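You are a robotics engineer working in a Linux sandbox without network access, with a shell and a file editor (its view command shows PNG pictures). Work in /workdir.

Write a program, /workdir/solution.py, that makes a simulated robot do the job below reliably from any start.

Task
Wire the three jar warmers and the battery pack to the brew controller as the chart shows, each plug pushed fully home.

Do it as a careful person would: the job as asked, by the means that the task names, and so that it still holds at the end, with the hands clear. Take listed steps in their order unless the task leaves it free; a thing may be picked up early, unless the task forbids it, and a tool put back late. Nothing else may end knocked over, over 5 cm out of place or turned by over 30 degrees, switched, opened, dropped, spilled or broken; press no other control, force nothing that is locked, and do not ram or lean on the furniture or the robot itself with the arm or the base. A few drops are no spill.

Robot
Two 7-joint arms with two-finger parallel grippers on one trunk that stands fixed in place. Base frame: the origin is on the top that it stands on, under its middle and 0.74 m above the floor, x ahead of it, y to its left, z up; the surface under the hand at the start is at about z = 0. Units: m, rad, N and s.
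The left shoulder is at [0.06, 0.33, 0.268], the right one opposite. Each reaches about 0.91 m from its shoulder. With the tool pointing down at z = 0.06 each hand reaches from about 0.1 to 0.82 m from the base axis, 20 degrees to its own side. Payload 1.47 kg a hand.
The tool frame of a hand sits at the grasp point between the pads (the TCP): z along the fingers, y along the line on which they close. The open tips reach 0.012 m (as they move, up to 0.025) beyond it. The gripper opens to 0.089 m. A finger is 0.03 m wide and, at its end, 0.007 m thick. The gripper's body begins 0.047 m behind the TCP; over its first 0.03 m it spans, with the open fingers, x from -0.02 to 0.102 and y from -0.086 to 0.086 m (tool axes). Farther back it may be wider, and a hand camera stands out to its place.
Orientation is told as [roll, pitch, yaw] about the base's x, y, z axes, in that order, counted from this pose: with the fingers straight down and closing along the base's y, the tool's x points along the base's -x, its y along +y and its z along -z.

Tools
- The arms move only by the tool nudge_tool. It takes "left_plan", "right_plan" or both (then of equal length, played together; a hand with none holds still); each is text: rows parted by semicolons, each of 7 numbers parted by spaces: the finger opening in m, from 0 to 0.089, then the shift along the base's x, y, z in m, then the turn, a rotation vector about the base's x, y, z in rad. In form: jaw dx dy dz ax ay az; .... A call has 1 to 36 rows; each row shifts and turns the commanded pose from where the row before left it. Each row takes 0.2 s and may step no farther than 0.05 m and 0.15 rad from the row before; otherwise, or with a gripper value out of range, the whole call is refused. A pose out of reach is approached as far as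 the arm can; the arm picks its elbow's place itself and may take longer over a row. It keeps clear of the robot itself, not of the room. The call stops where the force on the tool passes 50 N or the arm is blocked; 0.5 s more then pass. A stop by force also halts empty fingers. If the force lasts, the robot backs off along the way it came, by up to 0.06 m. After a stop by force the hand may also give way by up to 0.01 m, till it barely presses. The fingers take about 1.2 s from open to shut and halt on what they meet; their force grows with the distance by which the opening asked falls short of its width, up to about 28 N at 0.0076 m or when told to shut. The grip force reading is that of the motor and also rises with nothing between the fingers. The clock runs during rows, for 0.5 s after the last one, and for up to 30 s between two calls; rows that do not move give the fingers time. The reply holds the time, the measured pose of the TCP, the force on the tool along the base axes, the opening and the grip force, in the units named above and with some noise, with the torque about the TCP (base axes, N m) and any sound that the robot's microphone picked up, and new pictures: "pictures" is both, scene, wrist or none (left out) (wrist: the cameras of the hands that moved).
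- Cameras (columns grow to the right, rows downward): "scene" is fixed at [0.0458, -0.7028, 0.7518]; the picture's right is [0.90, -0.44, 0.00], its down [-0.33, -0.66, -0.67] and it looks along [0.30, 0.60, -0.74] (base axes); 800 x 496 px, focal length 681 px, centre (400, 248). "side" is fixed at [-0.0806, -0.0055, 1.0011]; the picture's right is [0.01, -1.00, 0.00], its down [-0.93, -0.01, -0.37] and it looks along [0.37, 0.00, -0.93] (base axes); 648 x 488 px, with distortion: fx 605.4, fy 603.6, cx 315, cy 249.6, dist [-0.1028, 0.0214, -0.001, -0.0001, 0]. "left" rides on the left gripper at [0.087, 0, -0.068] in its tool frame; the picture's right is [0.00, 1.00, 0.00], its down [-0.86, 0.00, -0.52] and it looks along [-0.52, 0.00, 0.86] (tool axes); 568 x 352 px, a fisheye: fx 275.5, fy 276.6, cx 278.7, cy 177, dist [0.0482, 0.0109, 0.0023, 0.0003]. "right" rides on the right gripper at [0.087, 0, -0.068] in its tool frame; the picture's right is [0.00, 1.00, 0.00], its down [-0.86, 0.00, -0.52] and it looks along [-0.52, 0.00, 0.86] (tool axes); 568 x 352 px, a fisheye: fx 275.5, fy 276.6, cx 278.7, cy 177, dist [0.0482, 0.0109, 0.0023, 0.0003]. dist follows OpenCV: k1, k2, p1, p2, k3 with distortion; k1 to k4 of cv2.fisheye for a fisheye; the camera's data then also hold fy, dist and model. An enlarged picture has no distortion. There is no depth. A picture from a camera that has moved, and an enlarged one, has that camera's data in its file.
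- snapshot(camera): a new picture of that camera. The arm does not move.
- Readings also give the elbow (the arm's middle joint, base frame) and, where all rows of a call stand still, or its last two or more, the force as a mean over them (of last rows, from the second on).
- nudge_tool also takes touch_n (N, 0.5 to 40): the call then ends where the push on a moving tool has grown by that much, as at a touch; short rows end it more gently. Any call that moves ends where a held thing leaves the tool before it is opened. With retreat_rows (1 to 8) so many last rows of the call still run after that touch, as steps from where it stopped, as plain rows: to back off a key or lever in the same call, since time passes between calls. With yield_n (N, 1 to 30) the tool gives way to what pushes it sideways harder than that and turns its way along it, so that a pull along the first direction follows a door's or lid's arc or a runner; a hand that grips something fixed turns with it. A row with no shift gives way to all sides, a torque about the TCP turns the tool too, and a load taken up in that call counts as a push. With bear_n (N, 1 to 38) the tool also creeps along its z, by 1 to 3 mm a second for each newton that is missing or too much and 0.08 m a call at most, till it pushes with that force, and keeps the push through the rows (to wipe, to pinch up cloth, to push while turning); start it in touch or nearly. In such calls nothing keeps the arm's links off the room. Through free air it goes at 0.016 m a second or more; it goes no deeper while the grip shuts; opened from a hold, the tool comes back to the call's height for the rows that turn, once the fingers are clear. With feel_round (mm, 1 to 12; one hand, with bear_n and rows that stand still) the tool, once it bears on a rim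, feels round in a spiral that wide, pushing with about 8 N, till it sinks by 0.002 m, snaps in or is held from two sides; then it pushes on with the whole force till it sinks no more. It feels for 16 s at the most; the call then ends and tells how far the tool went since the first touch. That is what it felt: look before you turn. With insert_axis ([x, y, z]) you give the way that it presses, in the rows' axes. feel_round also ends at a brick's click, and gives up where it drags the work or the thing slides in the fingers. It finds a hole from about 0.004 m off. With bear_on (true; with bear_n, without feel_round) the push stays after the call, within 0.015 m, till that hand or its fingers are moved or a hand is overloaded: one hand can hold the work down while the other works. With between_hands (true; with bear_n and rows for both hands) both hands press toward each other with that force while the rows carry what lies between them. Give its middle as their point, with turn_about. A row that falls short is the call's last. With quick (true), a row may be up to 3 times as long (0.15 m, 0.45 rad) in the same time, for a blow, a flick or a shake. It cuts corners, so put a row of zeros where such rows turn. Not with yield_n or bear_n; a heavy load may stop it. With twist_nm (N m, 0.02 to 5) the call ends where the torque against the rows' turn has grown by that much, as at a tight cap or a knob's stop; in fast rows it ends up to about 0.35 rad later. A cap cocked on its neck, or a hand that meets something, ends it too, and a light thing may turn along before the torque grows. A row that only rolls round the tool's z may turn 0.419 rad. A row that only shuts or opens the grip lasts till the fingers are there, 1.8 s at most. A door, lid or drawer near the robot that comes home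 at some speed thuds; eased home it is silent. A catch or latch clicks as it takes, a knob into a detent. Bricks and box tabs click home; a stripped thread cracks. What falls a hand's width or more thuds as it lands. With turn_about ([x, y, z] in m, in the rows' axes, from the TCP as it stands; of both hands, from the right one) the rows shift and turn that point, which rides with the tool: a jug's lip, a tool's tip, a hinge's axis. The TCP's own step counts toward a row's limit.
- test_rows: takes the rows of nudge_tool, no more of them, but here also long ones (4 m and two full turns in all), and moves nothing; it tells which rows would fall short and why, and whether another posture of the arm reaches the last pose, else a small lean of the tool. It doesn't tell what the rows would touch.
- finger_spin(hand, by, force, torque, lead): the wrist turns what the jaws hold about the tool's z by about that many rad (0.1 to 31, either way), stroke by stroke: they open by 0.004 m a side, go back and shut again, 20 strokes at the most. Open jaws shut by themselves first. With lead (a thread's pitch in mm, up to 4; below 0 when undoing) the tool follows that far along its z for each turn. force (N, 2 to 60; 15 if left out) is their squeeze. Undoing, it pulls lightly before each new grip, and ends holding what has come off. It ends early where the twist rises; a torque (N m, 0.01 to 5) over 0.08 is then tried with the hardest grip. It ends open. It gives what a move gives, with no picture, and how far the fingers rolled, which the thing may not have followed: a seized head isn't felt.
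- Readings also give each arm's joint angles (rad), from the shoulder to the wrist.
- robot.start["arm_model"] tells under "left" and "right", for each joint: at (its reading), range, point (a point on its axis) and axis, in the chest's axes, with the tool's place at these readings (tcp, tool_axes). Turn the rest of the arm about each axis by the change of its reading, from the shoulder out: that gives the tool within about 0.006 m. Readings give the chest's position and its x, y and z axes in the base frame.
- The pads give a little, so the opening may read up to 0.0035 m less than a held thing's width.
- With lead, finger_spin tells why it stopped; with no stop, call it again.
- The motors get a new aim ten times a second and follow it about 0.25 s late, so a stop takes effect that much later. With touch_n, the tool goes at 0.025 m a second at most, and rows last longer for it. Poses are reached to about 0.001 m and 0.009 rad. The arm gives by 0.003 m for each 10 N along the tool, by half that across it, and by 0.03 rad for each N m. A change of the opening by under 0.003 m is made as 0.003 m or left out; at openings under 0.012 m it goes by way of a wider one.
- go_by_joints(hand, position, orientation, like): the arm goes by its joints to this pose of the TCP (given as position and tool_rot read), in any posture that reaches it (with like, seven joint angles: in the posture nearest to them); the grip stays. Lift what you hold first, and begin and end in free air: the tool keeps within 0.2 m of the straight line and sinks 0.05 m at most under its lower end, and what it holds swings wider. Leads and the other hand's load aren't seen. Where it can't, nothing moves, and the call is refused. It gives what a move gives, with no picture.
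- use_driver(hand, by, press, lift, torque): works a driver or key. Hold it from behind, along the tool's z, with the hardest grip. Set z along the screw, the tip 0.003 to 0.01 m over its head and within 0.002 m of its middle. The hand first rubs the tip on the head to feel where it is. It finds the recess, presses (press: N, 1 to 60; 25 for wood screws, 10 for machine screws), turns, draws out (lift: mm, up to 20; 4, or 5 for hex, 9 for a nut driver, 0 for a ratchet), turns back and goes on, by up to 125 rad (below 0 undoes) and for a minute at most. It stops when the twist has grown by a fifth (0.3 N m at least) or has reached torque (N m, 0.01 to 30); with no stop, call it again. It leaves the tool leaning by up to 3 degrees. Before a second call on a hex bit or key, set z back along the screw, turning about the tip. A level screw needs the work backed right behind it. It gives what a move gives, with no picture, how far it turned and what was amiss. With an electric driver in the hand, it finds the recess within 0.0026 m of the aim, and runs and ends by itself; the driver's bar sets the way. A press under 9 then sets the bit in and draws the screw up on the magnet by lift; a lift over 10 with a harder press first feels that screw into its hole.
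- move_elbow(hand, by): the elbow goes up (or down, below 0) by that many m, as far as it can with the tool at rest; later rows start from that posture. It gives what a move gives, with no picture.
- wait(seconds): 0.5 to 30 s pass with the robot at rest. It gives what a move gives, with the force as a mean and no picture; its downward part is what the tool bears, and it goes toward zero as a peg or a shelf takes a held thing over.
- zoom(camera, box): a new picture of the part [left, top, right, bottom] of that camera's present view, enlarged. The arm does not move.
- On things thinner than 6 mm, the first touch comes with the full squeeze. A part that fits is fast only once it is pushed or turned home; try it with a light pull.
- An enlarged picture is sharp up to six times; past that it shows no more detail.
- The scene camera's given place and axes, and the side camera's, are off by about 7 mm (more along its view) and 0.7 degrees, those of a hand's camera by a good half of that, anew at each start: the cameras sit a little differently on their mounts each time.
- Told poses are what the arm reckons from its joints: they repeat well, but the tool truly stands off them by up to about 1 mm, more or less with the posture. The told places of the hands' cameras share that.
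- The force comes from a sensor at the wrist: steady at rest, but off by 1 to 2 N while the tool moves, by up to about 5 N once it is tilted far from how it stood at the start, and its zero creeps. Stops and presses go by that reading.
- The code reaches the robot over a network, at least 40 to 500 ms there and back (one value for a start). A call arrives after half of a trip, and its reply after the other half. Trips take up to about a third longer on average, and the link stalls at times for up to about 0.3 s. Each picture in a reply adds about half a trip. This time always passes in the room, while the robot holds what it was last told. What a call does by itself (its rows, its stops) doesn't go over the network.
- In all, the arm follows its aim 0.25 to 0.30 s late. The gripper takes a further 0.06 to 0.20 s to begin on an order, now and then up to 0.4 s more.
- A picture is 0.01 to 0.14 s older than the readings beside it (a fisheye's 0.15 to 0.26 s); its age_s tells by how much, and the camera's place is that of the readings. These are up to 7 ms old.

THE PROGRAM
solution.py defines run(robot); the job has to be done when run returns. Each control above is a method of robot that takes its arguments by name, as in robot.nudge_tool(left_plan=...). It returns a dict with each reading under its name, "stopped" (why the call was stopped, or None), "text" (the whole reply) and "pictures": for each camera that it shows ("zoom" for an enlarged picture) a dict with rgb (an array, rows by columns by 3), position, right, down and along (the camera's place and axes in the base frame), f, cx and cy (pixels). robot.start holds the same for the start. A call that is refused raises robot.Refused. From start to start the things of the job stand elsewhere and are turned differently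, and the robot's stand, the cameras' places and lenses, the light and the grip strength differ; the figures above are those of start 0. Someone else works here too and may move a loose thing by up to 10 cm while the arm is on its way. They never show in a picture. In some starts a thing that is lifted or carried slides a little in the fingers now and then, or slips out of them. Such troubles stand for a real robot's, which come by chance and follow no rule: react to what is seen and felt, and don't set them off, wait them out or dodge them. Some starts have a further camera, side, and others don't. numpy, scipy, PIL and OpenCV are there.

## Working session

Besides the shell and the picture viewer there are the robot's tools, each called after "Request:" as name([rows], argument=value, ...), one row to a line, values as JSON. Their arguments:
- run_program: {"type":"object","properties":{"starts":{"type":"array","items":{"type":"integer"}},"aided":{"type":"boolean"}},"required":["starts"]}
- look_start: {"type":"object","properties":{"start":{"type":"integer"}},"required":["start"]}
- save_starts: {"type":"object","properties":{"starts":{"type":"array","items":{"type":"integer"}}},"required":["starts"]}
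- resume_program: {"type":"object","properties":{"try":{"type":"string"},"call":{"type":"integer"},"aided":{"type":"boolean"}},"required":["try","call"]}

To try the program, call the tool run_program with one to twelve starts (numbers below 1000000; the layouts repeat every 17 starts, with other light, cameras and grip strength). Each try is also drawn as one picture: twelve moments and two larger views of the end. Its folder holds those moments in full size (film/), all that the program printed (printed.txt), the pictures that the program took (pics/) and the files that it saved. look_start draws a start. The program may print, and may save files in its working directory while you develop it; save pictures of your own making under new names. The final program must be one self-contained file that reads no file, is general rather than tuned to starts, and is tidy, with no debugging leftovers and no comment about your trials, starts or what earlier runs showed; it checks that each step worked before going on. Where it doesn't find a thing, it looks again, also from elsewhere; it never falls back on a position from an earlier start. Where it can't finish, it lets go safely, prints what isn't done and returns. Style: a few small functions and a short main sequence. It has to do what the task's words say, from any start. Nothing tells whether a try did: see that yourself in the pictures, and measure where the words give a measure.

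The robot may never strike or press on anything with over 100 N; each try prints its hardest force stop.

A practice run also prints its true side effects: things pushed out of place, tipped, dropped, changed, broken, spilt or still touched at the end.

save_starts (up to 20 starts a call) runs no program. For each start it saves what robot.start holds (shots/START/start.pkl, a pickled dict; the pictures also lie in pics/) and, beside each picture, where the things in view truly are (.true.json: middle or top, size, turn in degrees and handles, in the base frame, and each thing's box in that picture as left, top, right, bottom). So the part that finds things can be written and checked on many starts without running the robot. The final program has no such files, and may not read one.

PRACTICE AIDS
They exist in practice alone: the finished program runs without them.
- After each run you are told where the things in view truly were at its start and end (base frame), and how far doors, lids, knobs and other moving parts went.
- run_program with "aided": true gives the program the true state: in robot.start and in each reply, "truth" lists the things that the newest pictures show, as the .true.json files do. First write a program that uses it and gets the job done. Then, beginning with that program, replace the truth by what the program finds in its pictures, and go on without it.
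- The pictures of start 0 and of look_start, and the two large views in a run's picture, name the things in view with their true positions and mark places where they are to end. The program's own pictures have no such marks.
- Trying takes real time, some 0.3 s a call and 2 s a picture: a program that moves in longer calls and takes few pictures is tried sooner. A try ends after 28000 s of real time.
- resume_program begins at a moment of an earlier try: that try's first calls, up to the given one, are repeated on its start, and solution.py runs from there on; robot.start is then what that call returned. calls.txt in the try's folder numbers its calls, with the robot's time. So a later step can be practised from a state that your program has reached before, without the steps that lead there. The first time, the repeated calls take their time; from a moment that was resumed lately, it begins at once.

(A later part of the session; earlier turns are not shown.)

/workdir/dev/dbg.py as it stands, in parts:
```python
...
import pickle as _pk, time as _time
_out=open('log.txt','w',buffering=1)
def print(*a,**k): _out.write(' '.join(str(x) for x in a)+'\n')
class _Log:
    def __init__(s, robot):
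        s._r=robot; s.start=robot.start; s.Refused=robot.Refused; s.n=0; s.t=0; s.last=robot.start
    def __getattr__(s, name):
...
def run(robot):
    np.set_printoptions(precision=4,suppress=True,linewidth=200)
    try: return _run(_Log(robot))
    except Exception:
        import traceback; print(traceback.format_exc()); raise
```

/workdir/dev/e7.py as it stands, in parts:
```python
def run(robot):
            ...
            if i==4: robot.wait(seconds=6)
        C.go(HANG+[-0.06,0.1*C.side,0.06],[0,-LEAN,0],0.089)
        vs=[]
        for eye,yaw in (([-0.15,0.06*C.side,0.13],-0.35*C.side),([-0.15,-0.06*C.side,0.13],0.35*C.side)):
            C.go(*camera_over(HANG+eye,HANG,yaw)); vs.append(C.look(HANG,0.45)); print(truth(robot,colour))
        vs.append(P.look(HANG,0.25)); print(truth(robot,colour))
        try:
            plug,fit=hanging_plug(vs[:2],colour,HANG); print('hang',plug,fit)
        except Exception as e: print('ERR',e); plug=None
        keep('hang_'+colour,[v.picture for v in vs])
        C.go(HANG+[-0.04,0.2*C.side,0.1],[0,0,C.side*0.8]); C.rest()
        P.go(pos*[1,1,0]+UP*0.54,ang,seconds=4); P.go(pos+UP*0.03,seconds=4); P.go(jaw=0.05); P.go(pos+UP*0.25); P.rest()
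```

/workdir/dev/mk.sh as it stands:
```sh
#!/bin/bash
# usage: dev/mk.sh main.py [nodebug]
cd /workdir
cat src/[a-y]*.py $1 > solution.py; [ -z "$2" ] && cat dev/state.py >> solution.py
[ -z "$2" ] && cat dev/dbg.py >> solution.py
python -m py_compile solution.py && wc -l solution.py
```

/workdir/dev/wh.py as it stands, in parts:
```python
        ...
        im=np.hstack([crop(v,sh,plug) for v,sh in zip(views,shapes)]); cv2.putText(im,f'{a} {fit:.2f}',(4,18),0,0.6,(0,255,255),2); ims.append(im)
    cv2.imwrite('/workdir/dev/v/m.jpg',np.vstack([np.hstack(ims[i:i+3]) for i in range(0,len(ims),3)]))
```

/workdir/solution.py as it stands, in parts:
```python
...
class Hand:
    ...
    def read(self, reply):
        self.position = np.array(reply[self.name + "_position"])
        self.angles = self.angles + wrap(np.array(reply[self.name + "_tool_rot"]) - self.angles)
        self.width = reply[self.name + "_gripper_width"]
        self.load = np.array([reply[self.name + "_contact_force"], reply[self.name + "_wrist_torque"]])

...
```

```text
truly, at the start (base frame, m): red lead middle [0.148, 0.146, 0.003]; red plug middle [0.13, 0.048, 0.007], turned -178.0 degrees; red plug middle [0.17, 0.049, 0.007], turned -178.0 degrees; red lead middle [0.401, -0.366, 0.003]; red plug middle [0.381, -0.269, 0.007], turned -180.0 degrees; red plug middle [0.421, -0.269, 0.007], turned -180.0 degrees; red lead middle [0.386, 0.287, 0.003]; red plug middle [0.369, 0.189, 0.007], turned -178.0 degrees; red plug middle [0.409, 0.191, 0.007], turned -178.0 degrees; blue lead middle [0.473, -0.366, 0.003]; blue plug middle [0.453, -0.266, 0.007], turned -180.0 degrees; blue plug middle [0.493, -0.266, 0.007], turned -180.0 degrees; blue lead middle [0.287, 0.239, 0.003]; blue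 plug middle [0.262, 0.141, 0.007], turned 177.0 degrees; blue plug middle [0.302, 0.139, 0.007], turned 177.0 degrees; blue lead middle [0.457, 0.285, 0.003]
truly, at the end (base frame, m): red lead middle [0.148, 0.146, 0.003]; red plug middle [0.13, 0.048, 0.007], turned -178.0 degrees; red plug middle [0.17, 0.049, 0.007], turned -178.0 degrees; red lead middle [0.321, 0.003, 0.417]; red plug middle [0.33, 0.048, 0.574], turned 180.0 degrees; red plug middle [0.336, 0.001, 0.245], turned 9.0 degrees; red lead middle [0.386, 0.287, 0.003]; red plug middle [0.369, 0.189, 0.007], turned -178.0 degrees; red plug middle [0.409, 0.191, 0.007], turned -178.0 degrees; blue lead middle [0.473, -0.366, 0.003]; blue plug middle [0.453, -0.266, 0.007], turned -180.0 degrees; blue plug middle [0.493, -0.266, 0.007], turned -180.0 degrees; blue lead middle [0.287, 0.239, 0.003]; blue plug middle [0.262, 0.141, 0.007], turned 177.0 degrees; blue plug middle [0.302, 0.139, 0.007], turned 177.0 degrees; blue lead middle [0.457, 0.285, 0.003]
Traceback (most recent call last):
  File "solution.py", line 1392, in run
    try: return _run(_Log(robot))
                ~~~~^^^^^^^^^^^^^
  File "solution.py", line 1326, in run
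    done = standing(room, wire_up(room, wires))
                          ~~~~~~~^^^^^^^^^^^^^
  File "solution.py", line 1293, in wire_up
    done |= {lay_wire(room, ranking(done))}
             ~~~~~~~~^^^^^^^^^^^^^^^^^^^^^
  File "solution.py", line 1243, in lay_wire
    connect(room, steps)
    ~~~~~~~^^^^^^^^^^^^^
  File "solution.py", line 1199, in connect
    get_ready(steps)
    ~~~~~~~~~^^^^^^^
  File "solution.py", line 1164, in get_ready
    catch(lower.hand, lower.quarters)
    ~~~~~^^^^^^^^^^^^^^^^^^^^^^^^^^^^
  File "solution.py", line 988, in catch
    plug = sight_plug(catcher, holder, turned)
  File "solution.py", line 976, in sight_plug
    note_catch(catcher, plug, fit)
    ~~~~~~~~~~^^^^^^^^^^^^^^^^^^^^
  File "solution.py", line 1351, in note_catch
    print('CATCH',catcher.name,plug.colour,'call',catcher.robot.n,'fit %.2f'%fit,'front',plug.front,'way',plug.axes[:,2],'truth',_near(catcher.robot,plug.colour,plug.along(-0.014)))
                                                                                                                                 ~~~~~^^^^^^^^^^^^^^^^^^^^^^^^^^^^^^^^^^^^^^^^^^^^^^
  File "solution.py", line 1346, in _near
    T=truth(robot,colour)
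  File "solution.py", line 1343, in truth
    return [(t['centre'],t.get('yaw'),t.get('tilt')) for t in getattr(robot,'truth',[]) if t['name']==colour+' plug' and t['centre'][2]>0.012]
                                                              ~~~~~~~^^^^^^^^^^^^^^^^^^
TypeError: 'function' object is not iterable

start 103: the program crashed; ended at 106 s after 51 calls; force stops 0; side effects: red lead1 b is still touched; picture: runs/031_start103/film.png
truly, at the start (base frame, m): red lead middle [0.239, 0.213, 0.003]; red plug middle [0.183, 0.136, 0.007], turned 162.0 degrees; red plug middle [0.218, 0.113, 0.007], turned 156.0 degrees; red lead middle [0.421, -0.379, 0.004]; red plug middle [0.428, -0.278, 0.007], turned 165.0 degrees; red plug middle [0.468, -0.293, 0.007], turned 166.0 degrees; red lead middle [0.438, 0.266, 0.003]; red plug middle [0.418, 0.169, 0.007], turned -180.0 degrees; red plug middle [0.458, 0.169, 0.007], turned 180.0 degrees; blue lead middle [0.536, -0.393, 0.003]; blue plug middle [0.511, -0.297, 0.007], turned 179.0 degrees; blue plug middle [0.552, -0.29, 0.007], turned -179.0 degrees; blue lead middle [0.275, 0.259, 0.004]; blue plug middle [0.259, 0.158, 0.007], turned -177.0 degrees; blue plug middle [0.3, 0.161, 0.007], turned -178.0 degrees; blue lead middle [0.502, 0.328, 0.003]
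truly, at the end (base frame, m): red lead middle [0.239, 0.213, 0.003]; red plug middle [0.183, 0.136, 0.007], turned 162.0 degrees; red plug middle [0.218, 0.113, 0.007], turned 156.0 degrees; red lead middle [0.338, 0.001, 0.417]; red plug middle [0.322, 0.0, 0.244], turned -12.0 degrees; red plug middle [0.33, 0.047, 0.573], turned 180.0 degrees; red lead middle [0.438, 0.266, 0.003]; red plug middle [0.418, 0.169, 0.007], turned -180.0 degrees; red plug middle [0.458, 0.169, 0.007], turned 180.0 degrees; blue lead middle [0.536, -0.393, 0.003]; blue plug middle [0.511, -0.297, 0.007], turned 179.0 degrees; blue plug middle [0.552, -0.29, 0.007], turned -179.0 degrees; blue lead middle [0.275, 0.259, 0.004]; blue plug middle [0.259, 0.158, 0.007], turned -177.0 degrees; blue plug middle [0.3, 0.161, 0.007], turned -178.0 degrees; blue lead middle [0.502, 0.328, 0.003]
Traceback (most recent call last):
  File "solution.py", line 1392, in run
    try: return _run(_Log(robot))
                ~~~~^^^^^^^^^^^^^
  File "solution.py", line 1326, in run
    done = standing(room, wire_up(room, wires))
                          ~~~~~~~^^^^^^^^^^^^^
  File "solution.py", line 1293, in wire_up
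    done |= {lay_wire(room, ranking(done))}
             ~~~~~~~~^^^^^^^^^^^^^^^^^^^^^
  File "solution.py", line 1243, in lay_wire
    connect(room, steps)
    ~~~~~~~^^^^^^^^^^^^^
  File "solution.py", line 1199, in connect
    get_ready(steps)
    ~~~~~~~~~^^^^^^^
  File "solution.py", line 1164, in get_ready
    catch(lower.hand, lower.quarters)
    ~~~~~^^^^^^^^^^^^^^^^^^^^^^^^^^^^
  File "solution.py", line 988, in catch
    plug = sight_plug(catcher, holder, turned)
  File "solution.py", line 976, in sight_plug
    note_catch(catcher, plug, fit)
    ~~~~~~~~~~^^^^^^^^^^^^^^^^^^^^
  File "solution.py", line 1351, in note_catch
    print('CATCH',catcher.name,plug.colour,'call',catcher.robot.n,'fit %.2f'%fit,'front',plug.front,'way',plug.axes[:,2],'truth',_near(catcher.robot,plug.colour,plug.along(-0.014)))
                                                                                                                                 ~~~~~^^^^^^^^^^^^^^^^^^^^^^^^^^^^^^^^^^^^^^^^^^^^^^
  File "solution.py", line 1346, in _near
    T=truth(robot,colour)
  File "solution.py", line 1343, in truth
    return [(t['centre'],t.get('yaw'),t.get('tilt')) for t in getattr(robot,'truth',[]) if t['name']==colour+' plug' and t['centre'][2]>0.012]
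                                                              ~~~~~~~^^^^^^^^^^^^^^^^^^
TypeError: 'function' object is not iterable

start 104: the program crashed; ended at 105 s after 51 calls; force stops 0; side effects: red lead0 b is still touched; picture: runs/031_start104/film.png
truly, at the start (base frame, m): red lead middle [0.125, 0.127, 0.003]; red plug middle [0.161, 0.034, 0.007], turned -147.0 degrees; red plug middle [0.194, 0.056, 0.007], turned -147.0 degrees; red lead middle [0.446, -0.432, 0.003]; red plug middle [0.431, -0.333, 0.007], turned 177.0 degrees; red plug middle [0.471, -0.335, 0.007], turned 177.0 degrees; red lead middle [0.439, 0.273, 0.003]; red plug middle [0.416, 0.176, 0.007], turned 179.0 degrees; red plug middle [0.456, 0.175, 0.007], turned 179.0 degrees; blue lead middle [0.552, -0.442, 0.003]; blue plug middle [0.528, -0.343, 0.007], turned -178.0 degrees; blue plug middle [0.568, -0.341, 0.007], turned -178.0 degrees; blue lead middle [0.235, 0.175, 0.003]; blue plug middle [0.263, 0.078, 0.007], turned -153.0 degrees; blue plug middle [0.298, 0.096, 0.007], turned -153.0 degrees; blue lead middle [0.509, 0.243, 0.003]
truly, at the end (base frame, m): red lead middle [0.339, -0.006, 0.417]; red plug middle [0.324, -0.005, 0.244], turned 6.0 degrees; red plug middle [0.33, -0.03, 0.585], turned 180.0 degrees; red lead middle [0.446, -0.432, 0.003]; red plug middle [0.431, -0.333, 0.007], turned 177.0 degrees; red plug middle [0.471, -0.335, 0.007], turned 177.0 degrees; red lead middle [0.439, 0.273, 0.003]; red plug middle [0.416, 0.176, 0.007], turned 179.0 degrees; red plug middle [0.456, 0.175, 0.007], turned 179.0 degrees; blue lead middle [0.552, -0.442, 0.003]; blue plug middle [0.528, -0.343, 0.007], turned -178.0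 degrees; blue plug middle [0.568, -0.341, 0.007], turned -178.0 degrees; blue lead middle [0.235, 0.175, 0.003]; blue plug middle [0.263, 0.078, 0.007], turned -153.0 degrees; blue plug middle [0.298, 0.096, 0.007], turned -153.0 degrees; blue lead middle [0.509, 0.243, 0.003]
Traceback (most recent call last):
  File "solution.py", line 1392, in run
    try: return _run(_Log(robot))
                ~~~~^^^^^^^^^^^^^
  File "solution.py", line 1326, in run
    done = standing(room, wire_up(room, wires))
                          ~~~~~~~^^^^^^^^^^^^^
  File "solution.py", line 1293, in wire_up
    done |= {lay_wire(room, ranking(done))}
             ~~~~~~~~^^^^^^^^^^^^^^^^^^^^^
  File "solution.py", line 1243, in lay_wire
    connect(room, steps)
    ~~~~~~~^^^^^^^^^^^^^
  File "solution.py", line 1199, in connect
    get_ready(steps)
    ~~~~~~~~~^^^^^^^
  File "solution.py", line 1164, in get_ready
    catch(lower.hand, lower.quarters)
    ~~~~~^^^^^^^^^^^^^^^^^^^^^^^^^^^^
  File "solution.py", line 988, in catch
    plug = sight_plug(catcher, holder, turned)
  File "solution.py", line 976, in sight_plug
    note_catch(catcher, plug, fit)
    ~~~~~~~~~~^^^^^^^^^^^^^^^^^^^^
  File "solution.py", line 1351, in note_catch
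    print('CATCH',catcher.name,plug.colour,'call',catcher.robot.n,'fit %.2f'%fit,'front',plug.front,'way',plug.axes[:,2],'truth',_near(catcher.robot,plug.colour,plug.along(-0.014)))
                                                                                                                                 ~~~~~^^^^^^^^^^^^^^^^^^^^^^^^^^^^^^^^^^^^^^^^^^^^^^
  File "solution.py", line 1346, in _near
    T=truth(robot,colour)
  File "solution.py", line 1343, in truth
    return [(t['centre'],t.get('yaw'),t.get('tilt')) for t in getattr(robot,'truth',[]) if t['name']==colour+' plug' and t['centre'][2]>0.012]
                                                              ~~~~~~~^^^^^^^^^^^^^^^^^^
TypeError: 'function' object is not iterable

start 105: the program crashed; ended at 124 s after 51 calls; force stops 0; side effects: blue lead5 a is still touched; picture: runs/031_start105/film.png
truly, at the start (base frame, m): red lead middle [0.08, 0.17, 0.003]; red plug middle [0.098, 0.072, 0.007], turned -158.0 degrees; red plug middle [0.135, 0.087, 0.007], turned -158.0 degrees; red lead middle [0.351, -0.366, 0.003]; red plug middle [0.331, -0.269, 0.007], turned -180.0 degrees; red plug middle [0.371, -0.269, 0.007], turned -180.0 degrees; red lead middle [0.34, 0.276, 0.003]; red plug middle [0.318, 0.179, 0.007], turned 179.0 degrees; red plug middle [0.358, 0.179, 0.007], turned 179.0 degrees; blue lead middle [0.49, -0.386, 0.003]; blue plug middle [0.423, -0.309, 0.007], turned -151.0 degrees; blue plug middle [0.458, -0.289, 0.007], turned -151.0 degrees; blue lead middle [0.25, 0.298, 0.003]; blue plug middle [0.242, 0.197, 0.007], turned -173.0 degrees; blue plug middle [0.282, 0.202, 0.007], turned -173.0 degrees; blue lead middle [0.409, 0.266, 0.003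]
truly, at the end (base frame, m): red lead middle [0.08, 0.17, 0.003]; red plug middle [0.098, 0.072, 0.007], turned -158.0 degrees; red plug middle [0.135, 0.087, 0.007], turned -158.0 degrees; red lead middle [0.351, -0.366, 0.003]; red plug middle [0.331, -0.269, 0.007], turned -180.0 degrees; red plug middle [0.371, -0.269, 0.007], turned -180.0 degrees; red lead middle [0.34, 0.276, 0.003]; red plug middle [0.318, 0.179, 0.007], turned 179.0 degrees; red plug middle [0.358, 0.179, 0.007], turned 179.0 degrees; blue lead middle [0.49, -0.386, 0.003]; blue plug middle [0.423, -0.309, 0.007], turned -151.0 degrees; blue plug middle [0.458, -0.289, 0.007], turned -151.0 degrees; blue lead middle [0.25, 0.298, 0.003]; blue plug middle [0.242, 0.197, 0.007], turned -173.0 degrees; blue plug middle [0.282, 0.202, 0.007], turned -173.0 degrees; blue lead middle [0.321, -0.003, 0.419]
Traceback (most recent call last):
  File "solution.py", line 1392, in run
    try: return _run(_Log(robot))
                ~~~~^^^^^^^^^^^^^
  File "solution.py", line 1326, in run
    done = standing(room, wire_up(room, wires))
                          ~~~~~~~^^^^^^^^^^^^^
  File "solution.py", line 1293, in wire_up
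    done |= {lay_wire(room, ranking(done))}
             ~~~~~~~~^^^^^^^^^^^^^^^^^^^^^
  File "solution.py", line 1243, in lay_wire
    connect(room, steps)
    ~~~~~~~^^^^^^^^^^^^^
  File "solution.py", line 1199, in connect
    get_ready(steps)
    ~~~~~~~~~^^^^^^^
  File "solution.py", line 1164, in get_ready
    catch(lower.hand, lower.quarters)
    ~~~~~^^^^^^^^^^^^^^^^^^^^^^^^^^^^
  File "solution.py", line 988, in catch
    plug = sight_plug(catcher, holder, turned)
  File "solution.py", line 976, in sight_plug
    note_catch(catcher, plug, fit)
    ~~~~~~~~~~^^^^^^^^^^^^^^^^^^^^
  File "solution.py", line 1351, in note_catch
    print('CATCH',catcher.name,plug.colour,'call',catcher.robot.n,'fit %.2f'%fit,'front',plug.front,'way',plug.axes[:,2],'truth',_near(catcher.robot,plug.colour,plug.along(-0.014)))
                                                                                                                                 ~~~~~^^^^^^^^^^^^^^^^^^^^^^^^^^^^^^^^^^^^^^^^^^^^^^
  File "solution.py", line 1346, in _near
    T=truth(robot,colour)
  File "solution.py", line 1343, in truth
    return [(t['centre'],t.get('yaw'),t.get('tilt')) for t in getattr(robot,'truth',[]) if t['name']==colour+' plug' and t['centre'][2]>0.012]
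                                                              ~~~~~~~^^^^^^^^^^^^^^^^^^
TypeError: 'function' object is not iterable

start 106: the program crashed; ended at 113 s after 51 calls; force stops 0; side effects: red lead1 b is still touched; picture: runs/031_start106/film.png
truly, at the start (base frame, m): red lead middle [0.116, 0.128, 0.003]; red plug middle [0.079, 0.036, 0.007], turned 171.0 degrees; red plug middle [0.119, 0.029, 0.007], turned 170.0 degrees; red lead middle [0.351, -0.366, 0.003]; red plug middle [0.331, -0.269, 0.007], turned -180.0 degrees; red plug middle [0.371, -0.269, 0.007], turned -180.0 degrees; red lead middle [0.338, 0.266, 0.003]; red plug middle [0.318, 0.169, 0.007], turned -180.0 degrees; red plug middle [0.358, 0.169, 0.007], turned 180.0 degrees; blue lead middle [0.45, -0.393, 0.003]; blue plug middle [0.411, -0.299, 0.007], turned -169.0 degrees; blue plug middle [0.451, -0.291, 0.007], turned -169.0 degrees; blue lead middle [0.229, 0.245, 0.003]; blue plug middle [0.197, 0.148, 0.007], turned 173.0 degrees; blue plug middle [0.237, 0.143, 0.007], turned 173.0 degrees; blue lead middle [0.404, 0.271, 0.003]
truly, at the end (base frame, m): red lead middle [0.116, 0.128, 0.003]; red plug middle [0.079, 0.036, 0.007], turned 171.0 degrees; red plug middle [0.119, 0.029, 0.007], turned 170.0 degrees; red lead middle [0.338, 0.001, 0.417]; red plug middle [0.323, -0.001, 0.244], turned -10.0 degrees; red plug middle [0.33, 0.046, 0.573], turned 180.0 degrees; red lead middle [0.338, 0.266, 0.003]; red plug middle [0.318, 0.169, 0.007], turned -180.0 degrees; red plug middle [0.358, 0.169, 0.007], turned 180.0 degrees; blue lead middle [0.45, -0.393, 0.003]; blue plug middle [0.411, -0.299, 0.007], turned -169.0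 degrees; blue plug middle [0.451, -0.291, 0.007], turned -169.0 degrees; blue lead middle [0.229, 0.245, 0.003]; blue plug middle [0.197, 0.148, 0.007], turned 173.0 degrees; blue plug middle [0.237, 0.143, 0.007], turned 173.0 degrees; blue lead middle [0.404, 0.271, 0.003]
Traceback (most recent call last):
  File "solution.py", line 1392, in run
    try: return _run(_Log(robot))
                ~~~~^^^^^^^^^^^^^
  File "solution.py", line 1326, in run
    done = standing(room, wire_up(room, wires))
                          ~~~~~~~^^^^^^^^^^^^^
  File "solution.py", line 1293, in wire_up
    done |= {lay_wire(room, ranking(done))}
             ~~~~~~~~^^^^^^^^^^^^^^^^^^^^^
  File "solution.py", line 1243, in lay_wire
    connect(room, steps)
    ~~~~~~~^^^^^^^^^^^^^
  File "solution.py", line 1199, in connect
    get_ready(steps)
    ~~~~~~~~~^^^^^^^
  File "solution.py", line 1164, in get_ready
    catch(lower.hand, lower.quarters)
    ~~~~~^^^^^^^^^^^^^^^^^^^^^^^^^^^^
  File "solution.py", line 988, in catch
    plug = sight_plug(catcher, holder, turned)
  File "solution.py", line 976, in sight_plug
    note_catch(catcher, plug, fit)
    ~~~~~~~~~~^^^^^^^^^^^^^^^^^^^^
  File "solution.py", line 1351, in note_catch
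    print('CATCH',catcher.name,plug.colour,'call',catcher.robot.n,'fit %.2f'%fit,'front',plug.front,'way',plug.axes[:,2],'truth',_near(catcher.robot,plug.colour,plug.along(-0.014)))
                                                                                                                                 ~~~~~^^^^^^^^^^^^^^^^^^^^^^^^^^^^^^^^^^^^^^^^^^^^^^
  File "solution.py", line 1346, in _near
    T=truth(robot,colour)
  File "solution.py", line 1343, in truth
    return [(t['centre'],t.get('yaw'),t.get('tilt')) for t in getattr(robot,'truth',[]) if t['name']==colour+' plug' and t['centre'][2]>0.012]
                                                              ~~~~~~~^^^^^^^^^^^^^^^^^^
TypeError: 'function' object is not iterable

start 107: the program crashed; ended at 107 s after 51 calls; force stops 0; side effects: red lead1 b is still touched; picture: runs/031_start107/film.png
truly, at the start (base frame, m): red lead middle [0.202, 0.25, 0.003]; red plug middle [0.137, 0.173, 0.007], turned 150.0 degrees; red plug middle [0.172, 0.156, 0.007], turned 153.0 degrees; red lead middle [0.404, -0.379, 0.003]; red plug middle [0.381, -0.281, 0.007], turned -176.0 degrees; red plug middle [0.418, -0.281, 0.007], turned -176.0 degrees; red lead middle [0.388, 0.261, 0.003]; red plug middle [0.367, 0.164, 0.007], turned 180.0 degrees; red plug middle [0.407, 0.164, 0.007], turned 180.0 degrees; blue lead middle [0.463, -0.376, 0.003]; blue plug middle [0.459, -0.277, 0.007], turned 172.0 degrees; blue plug middle [0.498, -0.278, 0.007], turned 170.0 degrees; blue lead middle [0.285, 0.253, 0.003]; blue plug middle [0.273, 0.153, 0.007], turned -176.0 degrees; blue plug middle [0.312, 0.155, 0.007], turned -173.0 degrees; blue lead middle [0.459, 0.266, 0.003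]
truly, at the end (base frame, m): red lead middle [0.202, 0.25, 0.003]; red plug middle [0.137, 0.173, 0.007], turned 150.0 degrees; red plug middle [0.172, 0.156, 0.007], turned 153.0 degrees; red lead middle [0.338, 0.001, 0.418]; red plug middle [0.322, -0.001, 0.246], turned -10.0 degrees; red plug middle [0.33, 0.047, 0.575], turned -180.0 degrees; red lead middle [0.388, 0.261, 0.003]; red plug middle [0.367, 0.164, 0.007], turned 180.0 degrees; red plug middle [0.407, 0.164, 0.007], turned 180.0 degrees; blue lead middle [0.463, -0.376, 0.003]; blue plug middle [0.459, -0.277, 0.007], turned 172.0 degrees; blue plug middle [0.498, -0.278, 0.007], turned 170.0 degrees; blue lead middle [0.285, 0.253, 0.003]; blue plug middle [0.273, 0.153, 0.007], turned -176.0 degrees; blue plug middle [0.312, 0.155, 0.007], turned -173.0 degrees; blue lead middle [0.459, 0.266, 0.003]
Traceback (most recent call last):
  File "solution.py", line 1392, in run
    try: return _run(_Log(robot))
                ~~~~^^^^^^^^^^^^^
  File "solution.py", line 1326, in run
    done = standing(room, wire_up(room, wires))
                          ~~~~~~~^^^^^^^^^^^^^
  File "solution.py", line 1293, in wire_up
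    done |= {lay_wire(room, ranking(done))}
             ~~~~~~~~^^^^^^^^^^^^^^^^^^^^^
  File "solution.py", line 1243, in lay_wire
    connect(room, steps)
    ~~~~~~~^^^^^^^^^^^^^
  File "solution.py", line 1199, in connect
    get_ready(steps)
    ~~~~~~~~~^^^^^^^
  File "solution.py", line 1164, in get_ready
    catch(lower.hand, lower.quarters)
    ~~~~~^^^^^^^^^^^^^^^^^^^^^^^^^^^^
  File "solution.py", line 988, in catch
    plug = sight_plug(catcher, holder, turned)
  File "solution.py", line 976, in sight_plug
    note_catch(catcher, plug, fit)
    ~~~~~~~~~~^^^^^^^^^^^^^^^^^^^^
  File "solution.py", line 1351, in note_catch
    print('CATCH',catcher.name,plug.colour,'call',catcher.robot.n,'fit %.2f'%fit,'front',plug.front,'way',plug.axes[:,2],'truth',_near(catcher.robot,plug.colour,plug.along(-0.014)))
                                                                                                                                 ~~~~~^^^^^^^^^^^^^^^^^^^^^^^^^^^^^^^^^^^^^^^^^^^^^^
  File "solution.py", line 1346, in _near
    T=truth(robot,colour)
  File "solution.py", line 1343, in truth
    return [(t['centre'],t.get('yaw'),t.get('tilt')) for t in getattr(robot,'truth',[]) if t['name']==colour+' plug' and t['centre'][2]>0.012]
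                                                              ~~~~~~~^^^^^^^^^^^^^^^^^^
TypeError: 'function' object is not iterable

start 108: the program crashed; ended at 116 s after 51 calls; force stops 0; side effects: red lead1 a is still touched; picture: runs/031_start108/film.png
truly, at the start (base frame, m): red lead middle [0.201, 0.271, 0.003]; red plug middle [0.177, 0.174, 0.007], turned 178.0 degrees; red plug middle [0.217, 0.173, 0.007], turned 178.0 degrees; red lead middle [0.401, -0.316, 0.003]; red plug middle [0.381, -0.219, 0.007], turned -180.0 degrees; red plug middle [0.421, -0.219, 0.007], turned -180.0 degrees; red lead middle [0.388, 0.316, 0.003]; red plug middle [0.368, 0.219, 0.007], turned -180.0 degrees; red plug middle [0.408, 0.219, 0.007], turned 180.0 degrees; blue lead middle [0.479, -0.344, 0.003]; blue plug middle [0.478, -0.242, 0.007], turned 169.0 degrees; blue plug middle [0.518, -0.249, 0.007], turned 169.0 degrees; blue lead middle [0.291, 0.343, 0.003]; blue plug middle [0.281, 0.242, 0.007], turned -175.0 degrees; blue plug middle [0.32, 0.246, 0.007], turned -175.0 degrees; blue lead middle [0.459, 0.316, 0.003]
truly, at the end (base frame, m): red lead middle [0.201, 0.271, 0.003]; red plug middle [0.177, 0.174, 0.007], turned 178.0 degrees; red plug middle [0.217, 0.173, 0.007], turned 178.0 degrees; red lead middle [0.321, 0.001, 0.416]; red plug middle [0.33, 0.047, 0.573], turned 180.0 degrees; red plug middle [0.336, -0.002, 0.244], turned 9.0 degrees; red lead middle [0.388, 0.316, 0.003]; red plug middle [0.368, 0.219, 0.007], turned -180.0 degrees; red plug middle [0.408, 0.219, 0.007], turned 180.0 degrees; blue lead middle [0.479, -0.344, 0.003]; blue plug middle [0.478, -0.242, 0.007], turned 169.0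 degrees; blue plug middle [0.518, -0.249, 0.007], turned 169.0 degrees; blue lead middle [0.291, 0.343, 0.003]; blue plug middle [0.281, 0.242, 0.007], turned -175.0 degrees; blue plug middle [0.32, 0.246, 0.007], turned -175.0 degrees; blue lead middle [0.459, 0.316, 0.003]
Traceback (most recent call last):
  File "solution.py", line 1392, in run
    try: return _run(_Log(robot))
                ~~~~^^^^^^^^^^^^^
  File "solution.py", line 1326, in run
    done = standing(room, wire_up(room, wires))
                          ~~~~~~~^^^^^^^^^^^^^
  File "solution.py", line 1293, in wire_up
    done |= {lay_wire(room, ranking(done))}
             ~~~~~~~~^^^^^^^^^^^^^^^^^^^^^
  File "solution.py", line 1243, in lay_wire
    connect(room, steps)
    ~~~~~~~^^^^^^^^^^^^^
  File "solution.py", line 1199, in connect
    get_ready(steps)
    ~~~~~~~~~^^^^^^^
  File "solution.py", line 1164, in get_ready
    catch(lower.hand, lower.quarters)
    ~~~~~^^^^^^^^^^^^^^^^^^^^^^^^^^^^
  File "solution.py", line 988, in catch
    plug = sight_plug(catcher, holder, turned)
  File "solution.py", line 976, in sight_plug
    note_catch(catcher, plug, fit)
    ~~~~~~~~~~^^^^^^^^^^^^^^^^^^^^
  File "solution.py", line 1351, in note_catch
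    print('CATCH',catcher.name,plug.colour,'call',catcher.robot.n,'fit %.2f'%fit,'front',plug.front,'way',plug.axes[:,2],'truth',_near(catcher.robot,plug.colour,plug.along(-0.014)))
                                                                                                                                 ~~~~~^^^^^^^^^^^^^^^^^^^^^^^^^^^^^^^^^^^^^^^^^^^^^^
  File "solution.py", line 1346, in _near
    T=truth(robot,colour)
  File "solution.py", line 1343, in truth
    return [(t['centre'],t.get('yaw'),t.get('tilt')) for t in getattr(robot,'truth',[]) if t['name']==colour+' plug' and t['centre'][2]>0.012]
                                                              ~~~~~~~^^^^^^^^^^^^^^^^^^
TypeError: 'function' object is not iterable

start 109: the program crashed; ended at 106 s after 51 calls; force stops 0; side effects: blue lead5 a is still touched; picture: runs/031_start109/film.png
truly, at the start (base frame, m): red lead middle [0.167, 0.127, 0.004]; red plug middle [0.099, 0.056, 0.007], turned 146.0 degrees; red plug middle [0.132, 0.033, 0.007], turned 146.0 degrees; red lead middle [0.351, -0.366, 0.003]; red plug middle [0.331, -0.269, 0.007], turned -180.0 degrees; red plug middle [0.371, -0.269, 0.007], turned -180.0 degrees; red lead middle [0.337, 0.255, 0.003]; red plug middle [0.318, 0.157, 0.007], turned -179.0 degrees; red plug middle [0.358, 0.158, 0.007], turned -179.0 degrees; blue lead middle [0.451, -0.389, 0.003]; blue plug middle [0.427, -0.29, 0.007], turned -178.0 degrees; blue plug middle [0.467, -0.288, 0.007], turned -178.0 degrees; blue lead middle [0.201, 0.244, 0.003]; blue plug middle [0.178, 0.146, 0.007], turned 178.0 degrees; blue plug middle [0.218, 0.144, 0.007], turned 178.0 degrees; blue lead middle [0.409, 0.266, 0.003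]
truly, at the end (base frame, m): red lead middle [0.167, 0.127, 0.004]; red plug middle [0.099, 0.056, 0.007], turned 146.0 degrees; red plug middle [0.132, 0.033, 0.007], turned 146.0 degrees; red lead middle [0.351, -0.366, 0.003]; red plug middle [0.331, -0.269, 0.007], turned -180.0 degrees; red plug middle [0.371, -0.269, 0.007], turned -180.0 degrees; red lead middle [0.337, 0.255, 0.003]; red plug middle [0.318, 0.157, 0.007], turned -179.0 degrees; red plug middle [0.358, 0.158, 0.007], turned -179.0 degrees; blue lead middle [0.451, -0.389, 0.003]; blue plug middle [0.427, -0.29, 0.007], turned -178.0 degrees; blue plug middle [0.467, -0.288, 0.007], turned -178.0 degrees; blue lead middle [0.201, 0.244, 0.003]; blue plug middle [0.178, 0.146, 0.007], turned 178.0 degrees; blue plug middle [0.218, 0.144, 0.007], turned 178.0 degrees; blue lead middle [0.322, -0.004, 0.419]
Traceback (most recent call last):
  File "solution.py", line 1392, in run
    try: return _run(_Log(robot))
                ~~~~^^^^^^^^^^^^^
  File "solution.py", line 1326, in run
    done = standing(room, wire_up(room, wires))
                          ~~~~~~~^^^^^^^^^^^^^
  File "solution.py", line 1293, in wire_up
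    done |= {lay_wire(room, ranking(done))}
             ~~~~~~~~^^^^^^^^^^^^^^^^^^^^^
  File "solution.py", line 1243, in lay_wire
    connect(room, steps)
    ~~~~~~~^^^^^^^^^^^^^
  File "solution.py", line 1199, in connect
    get_ready(steps)
    ~~~~~~~~~^^^^^^^
  File "solution.py", line 1164, in get_ready
    catch(lower.hand, lower.quarters)
    ~~~~~^^^^^^^^^^^^^^^^^^^^^^^^^^^^
  File "solution.py", line 988, in catch
    plug = sight_plug(catcher, holder, turned)
  File "solution.py", line 976, in sight_plug
    note_catch(catcher, plug, fit)
    ~~~~~~~~~~^^^^^^^^^^^^^^^^^^^^
  File "solution.py", line 1351, in note_catch
    print('CATCH',catcher.name,plug.colour,'call',catcher.robot.n,'fit %.2f'%fit,'front',plug.front,'way',plug.axes[:,2],'truth',_near(catcher.robot,plug.colour,plug.along(-0.014)))
                                                                                                                                 ~~~~~^^^^^^^^^^^^^^^^^^^^^^^^^^^^^^^^^^^^^^^^^^^^^^
  File "solution.py", line 1346, in _near
    T=truth(robot,colour)
  File "solution.py", line 1343, in truth
    return [(t['centre'],t.get('yaw'),t.get('tilt')) for t in getattr(robot,'truth',[]) if t['name']==colour+' plug' and t['centre'][2]>0.012]
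                                                              ~~~~~~~^^^^^^^^^^^^^^^^^^
TypeError: 'function' object is not iterable

start 110: the program crashed; ended at 120 s after 51 calls; force stops 0; side effects: red lead0 b is still touched; picture: runs/031_start110/film.png
truly, at the start (base frame, m): red lead middle [0.274, 0.256, 0.003]; red plug middle [0.232, 0.166, 0.007], turned 167.0 degrees; red plug middle [0.271, 0.157, 0.007], turned 167.0 degrees; red lead middle [0.455, -0.371, 0.003]; red plug middle [0.432, -0.274, 0.007], turned -178.0 degrees; red plug middle [0.472, -0.273, 0.007], turned -178.0 degrees; red lead middle [0.444, 0.284, 0.003]; red plug middle [0.418, 0.187, 0.007], turned 177.0 degrees; red plug middle [0.458, 0.185, 0.007], turned 177.0 degrees; blue lead middle [0.555, -0.389, 0.003]; blue plug middle [0.529, -0.29, 0.007], turned -177.0 degrees; blue plug middle [0.569, -0.288, 0.007], turned -177.0 degrees; blue lead middle [0.375, 0.28, 0.003]; blue plug middle [0.342, 0.184, 0.007], turned 172.0 degrees; blue plug middle [0.381, 0.178, 0.007], turned 172.0 degrees; blue lead middle [0.509, 0.266, 0.003]
truly, at the end (base frame, m): red lead middle [0.338, -0.005, 0.416]; red plug middle [0.323, -0.005, 0.243], turned 7.0 degrees; red plug middle [0.329, -0.03, 0.585], turned -180.0 degrees; red lead middle [0.455, -0.371, 0.003]; red plug middle [0.432, -0.274, 0.007], turned -178.0 degrees; red plug middle [0.472, -0.273, 0.007], turned -178.0 degrees; red lead middle [0.444, 0.284, 0.003]; red plug middle [0.418, 0.187, 0.007], turned 177.0 degrees; red plug middle [0.458, 0.185, 0.007], turned 177.0 degrees; blue lead middle [0.555, -0.389, 0.003]; blue plug middle [0.529, -0.29, 0.007], turned -177.0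 degrees; blue plug middle [0.569, -0.288, 0.007], turned -177.0 degrees; blue lead middle [0.375, 0.28, 0.003]; blue plug middle [0.342, 0.184, 0.007], turned 172.0 degrees; blue plug middle [0.381, 0.178, 0.007], turned 172.0 degrees; blue lead middle [0.509, 0.266, 0.003]
Traceback (most recent call last):
  File "solution.py", line 1392, in run
    try: return _run(_Log(robot))
                ~~~~^^^^^^^^^^^^^
  File "solution.py", line 1326, in run
    done = standing(room, wire_up(room, wires))
                          ~~~~~~~^^^^^^^^^^^^^
  File "solution.py", line 1293, in wire_up
    done |= {lay_wire(room, ranking(done))}
             ~~~~~~~~^^^^^^^^^^^^^^^^^^^^^
  File "solution.py", line 1243, in lay_wire
    connect(room, steps)
    ~~~~~~~^^^^^^^^^^^^^
  File "solution.py", line 1199, in connect
    get_ready(steps)
    ~~~~~~~~~^^^^^^^
  File "solution.py", line 1164, in get_ready
    catch(lower.hand, lower.quarters)
    ~~~~~^^^^^^^^^^^^^^^^^^^^^^^^^^^^
  File "solution.py", line 988, in catch
    plug = sight_plug(catcher, holder, turned)
  File "solution.py", line 976, in sight_plug
    note_catch(catcher, plug, fit)
    ~~~~~~~~~~^^^^^^^^^^^^^^^^^^^^
  File "solution.py", line 1351, in note_catch
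    print('CATCH',catcher.name,plug.colour,'call',catcher.robot.n,'fit %.2f'%fit,'front',plug.front,'way',plug.axes[:,2],'truth',_near(catcher.robot,plug.colour,plug.along(-0.014)))
                                                                                                                                 ~~~~~^^^^^^^^^^^^^^^^^^^^^^^^^^^^^^^^^^^^^^^^^^^^^^
  File "solution.py", line 1346, in _near
    T=truth(robot,colour)
  File "solution.py", line 1343, in truth
    return [(t['centre'],t.get('yaw'),t.get('tilt')) for t in getattr(robot,'truth',[]) if t['name']==colour+' plug' and t['centre'][2]>0.012]
                                                              ~~~~~~~^^^^^^^^^^^^^^^^^^
TypeError: 'function' object is not iterable
```

```bash
cd /workdir && sed -i 's/s.n=0; s.t=0; s.last=robot.start/s.n=0; s.t=0; s.last=robot.start; s.truth=[]/' dev/dbg.py && python - <<'E'
p='dev/dbg.py'; s=open(p).read()
s=s.replace("""    except Exception:
        import traceback; print(traceback.format_exc()); raise""","""    except Exception as e:
        import traceback; print(traceback.format_exc()); err=repr(e)
    raise RuntimeError(err)""")
open(p,'w').write(s)
E
dev/mk.sh src/z_main.py && python - <<'E'
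import sys; sys.path.insert(0,'/workdir/dev')
src=open('/workdir/solution.py').read().replace("open('log.txt','w',buffering=1)","open('/tmp/log.txt','w')")
G={}; exec(src,G)
class R: start={}; Refused=ValueError
print(G['_near'](G['_Log'](R()),'red',0))
E
```

```text
1395 solution.py
None
```

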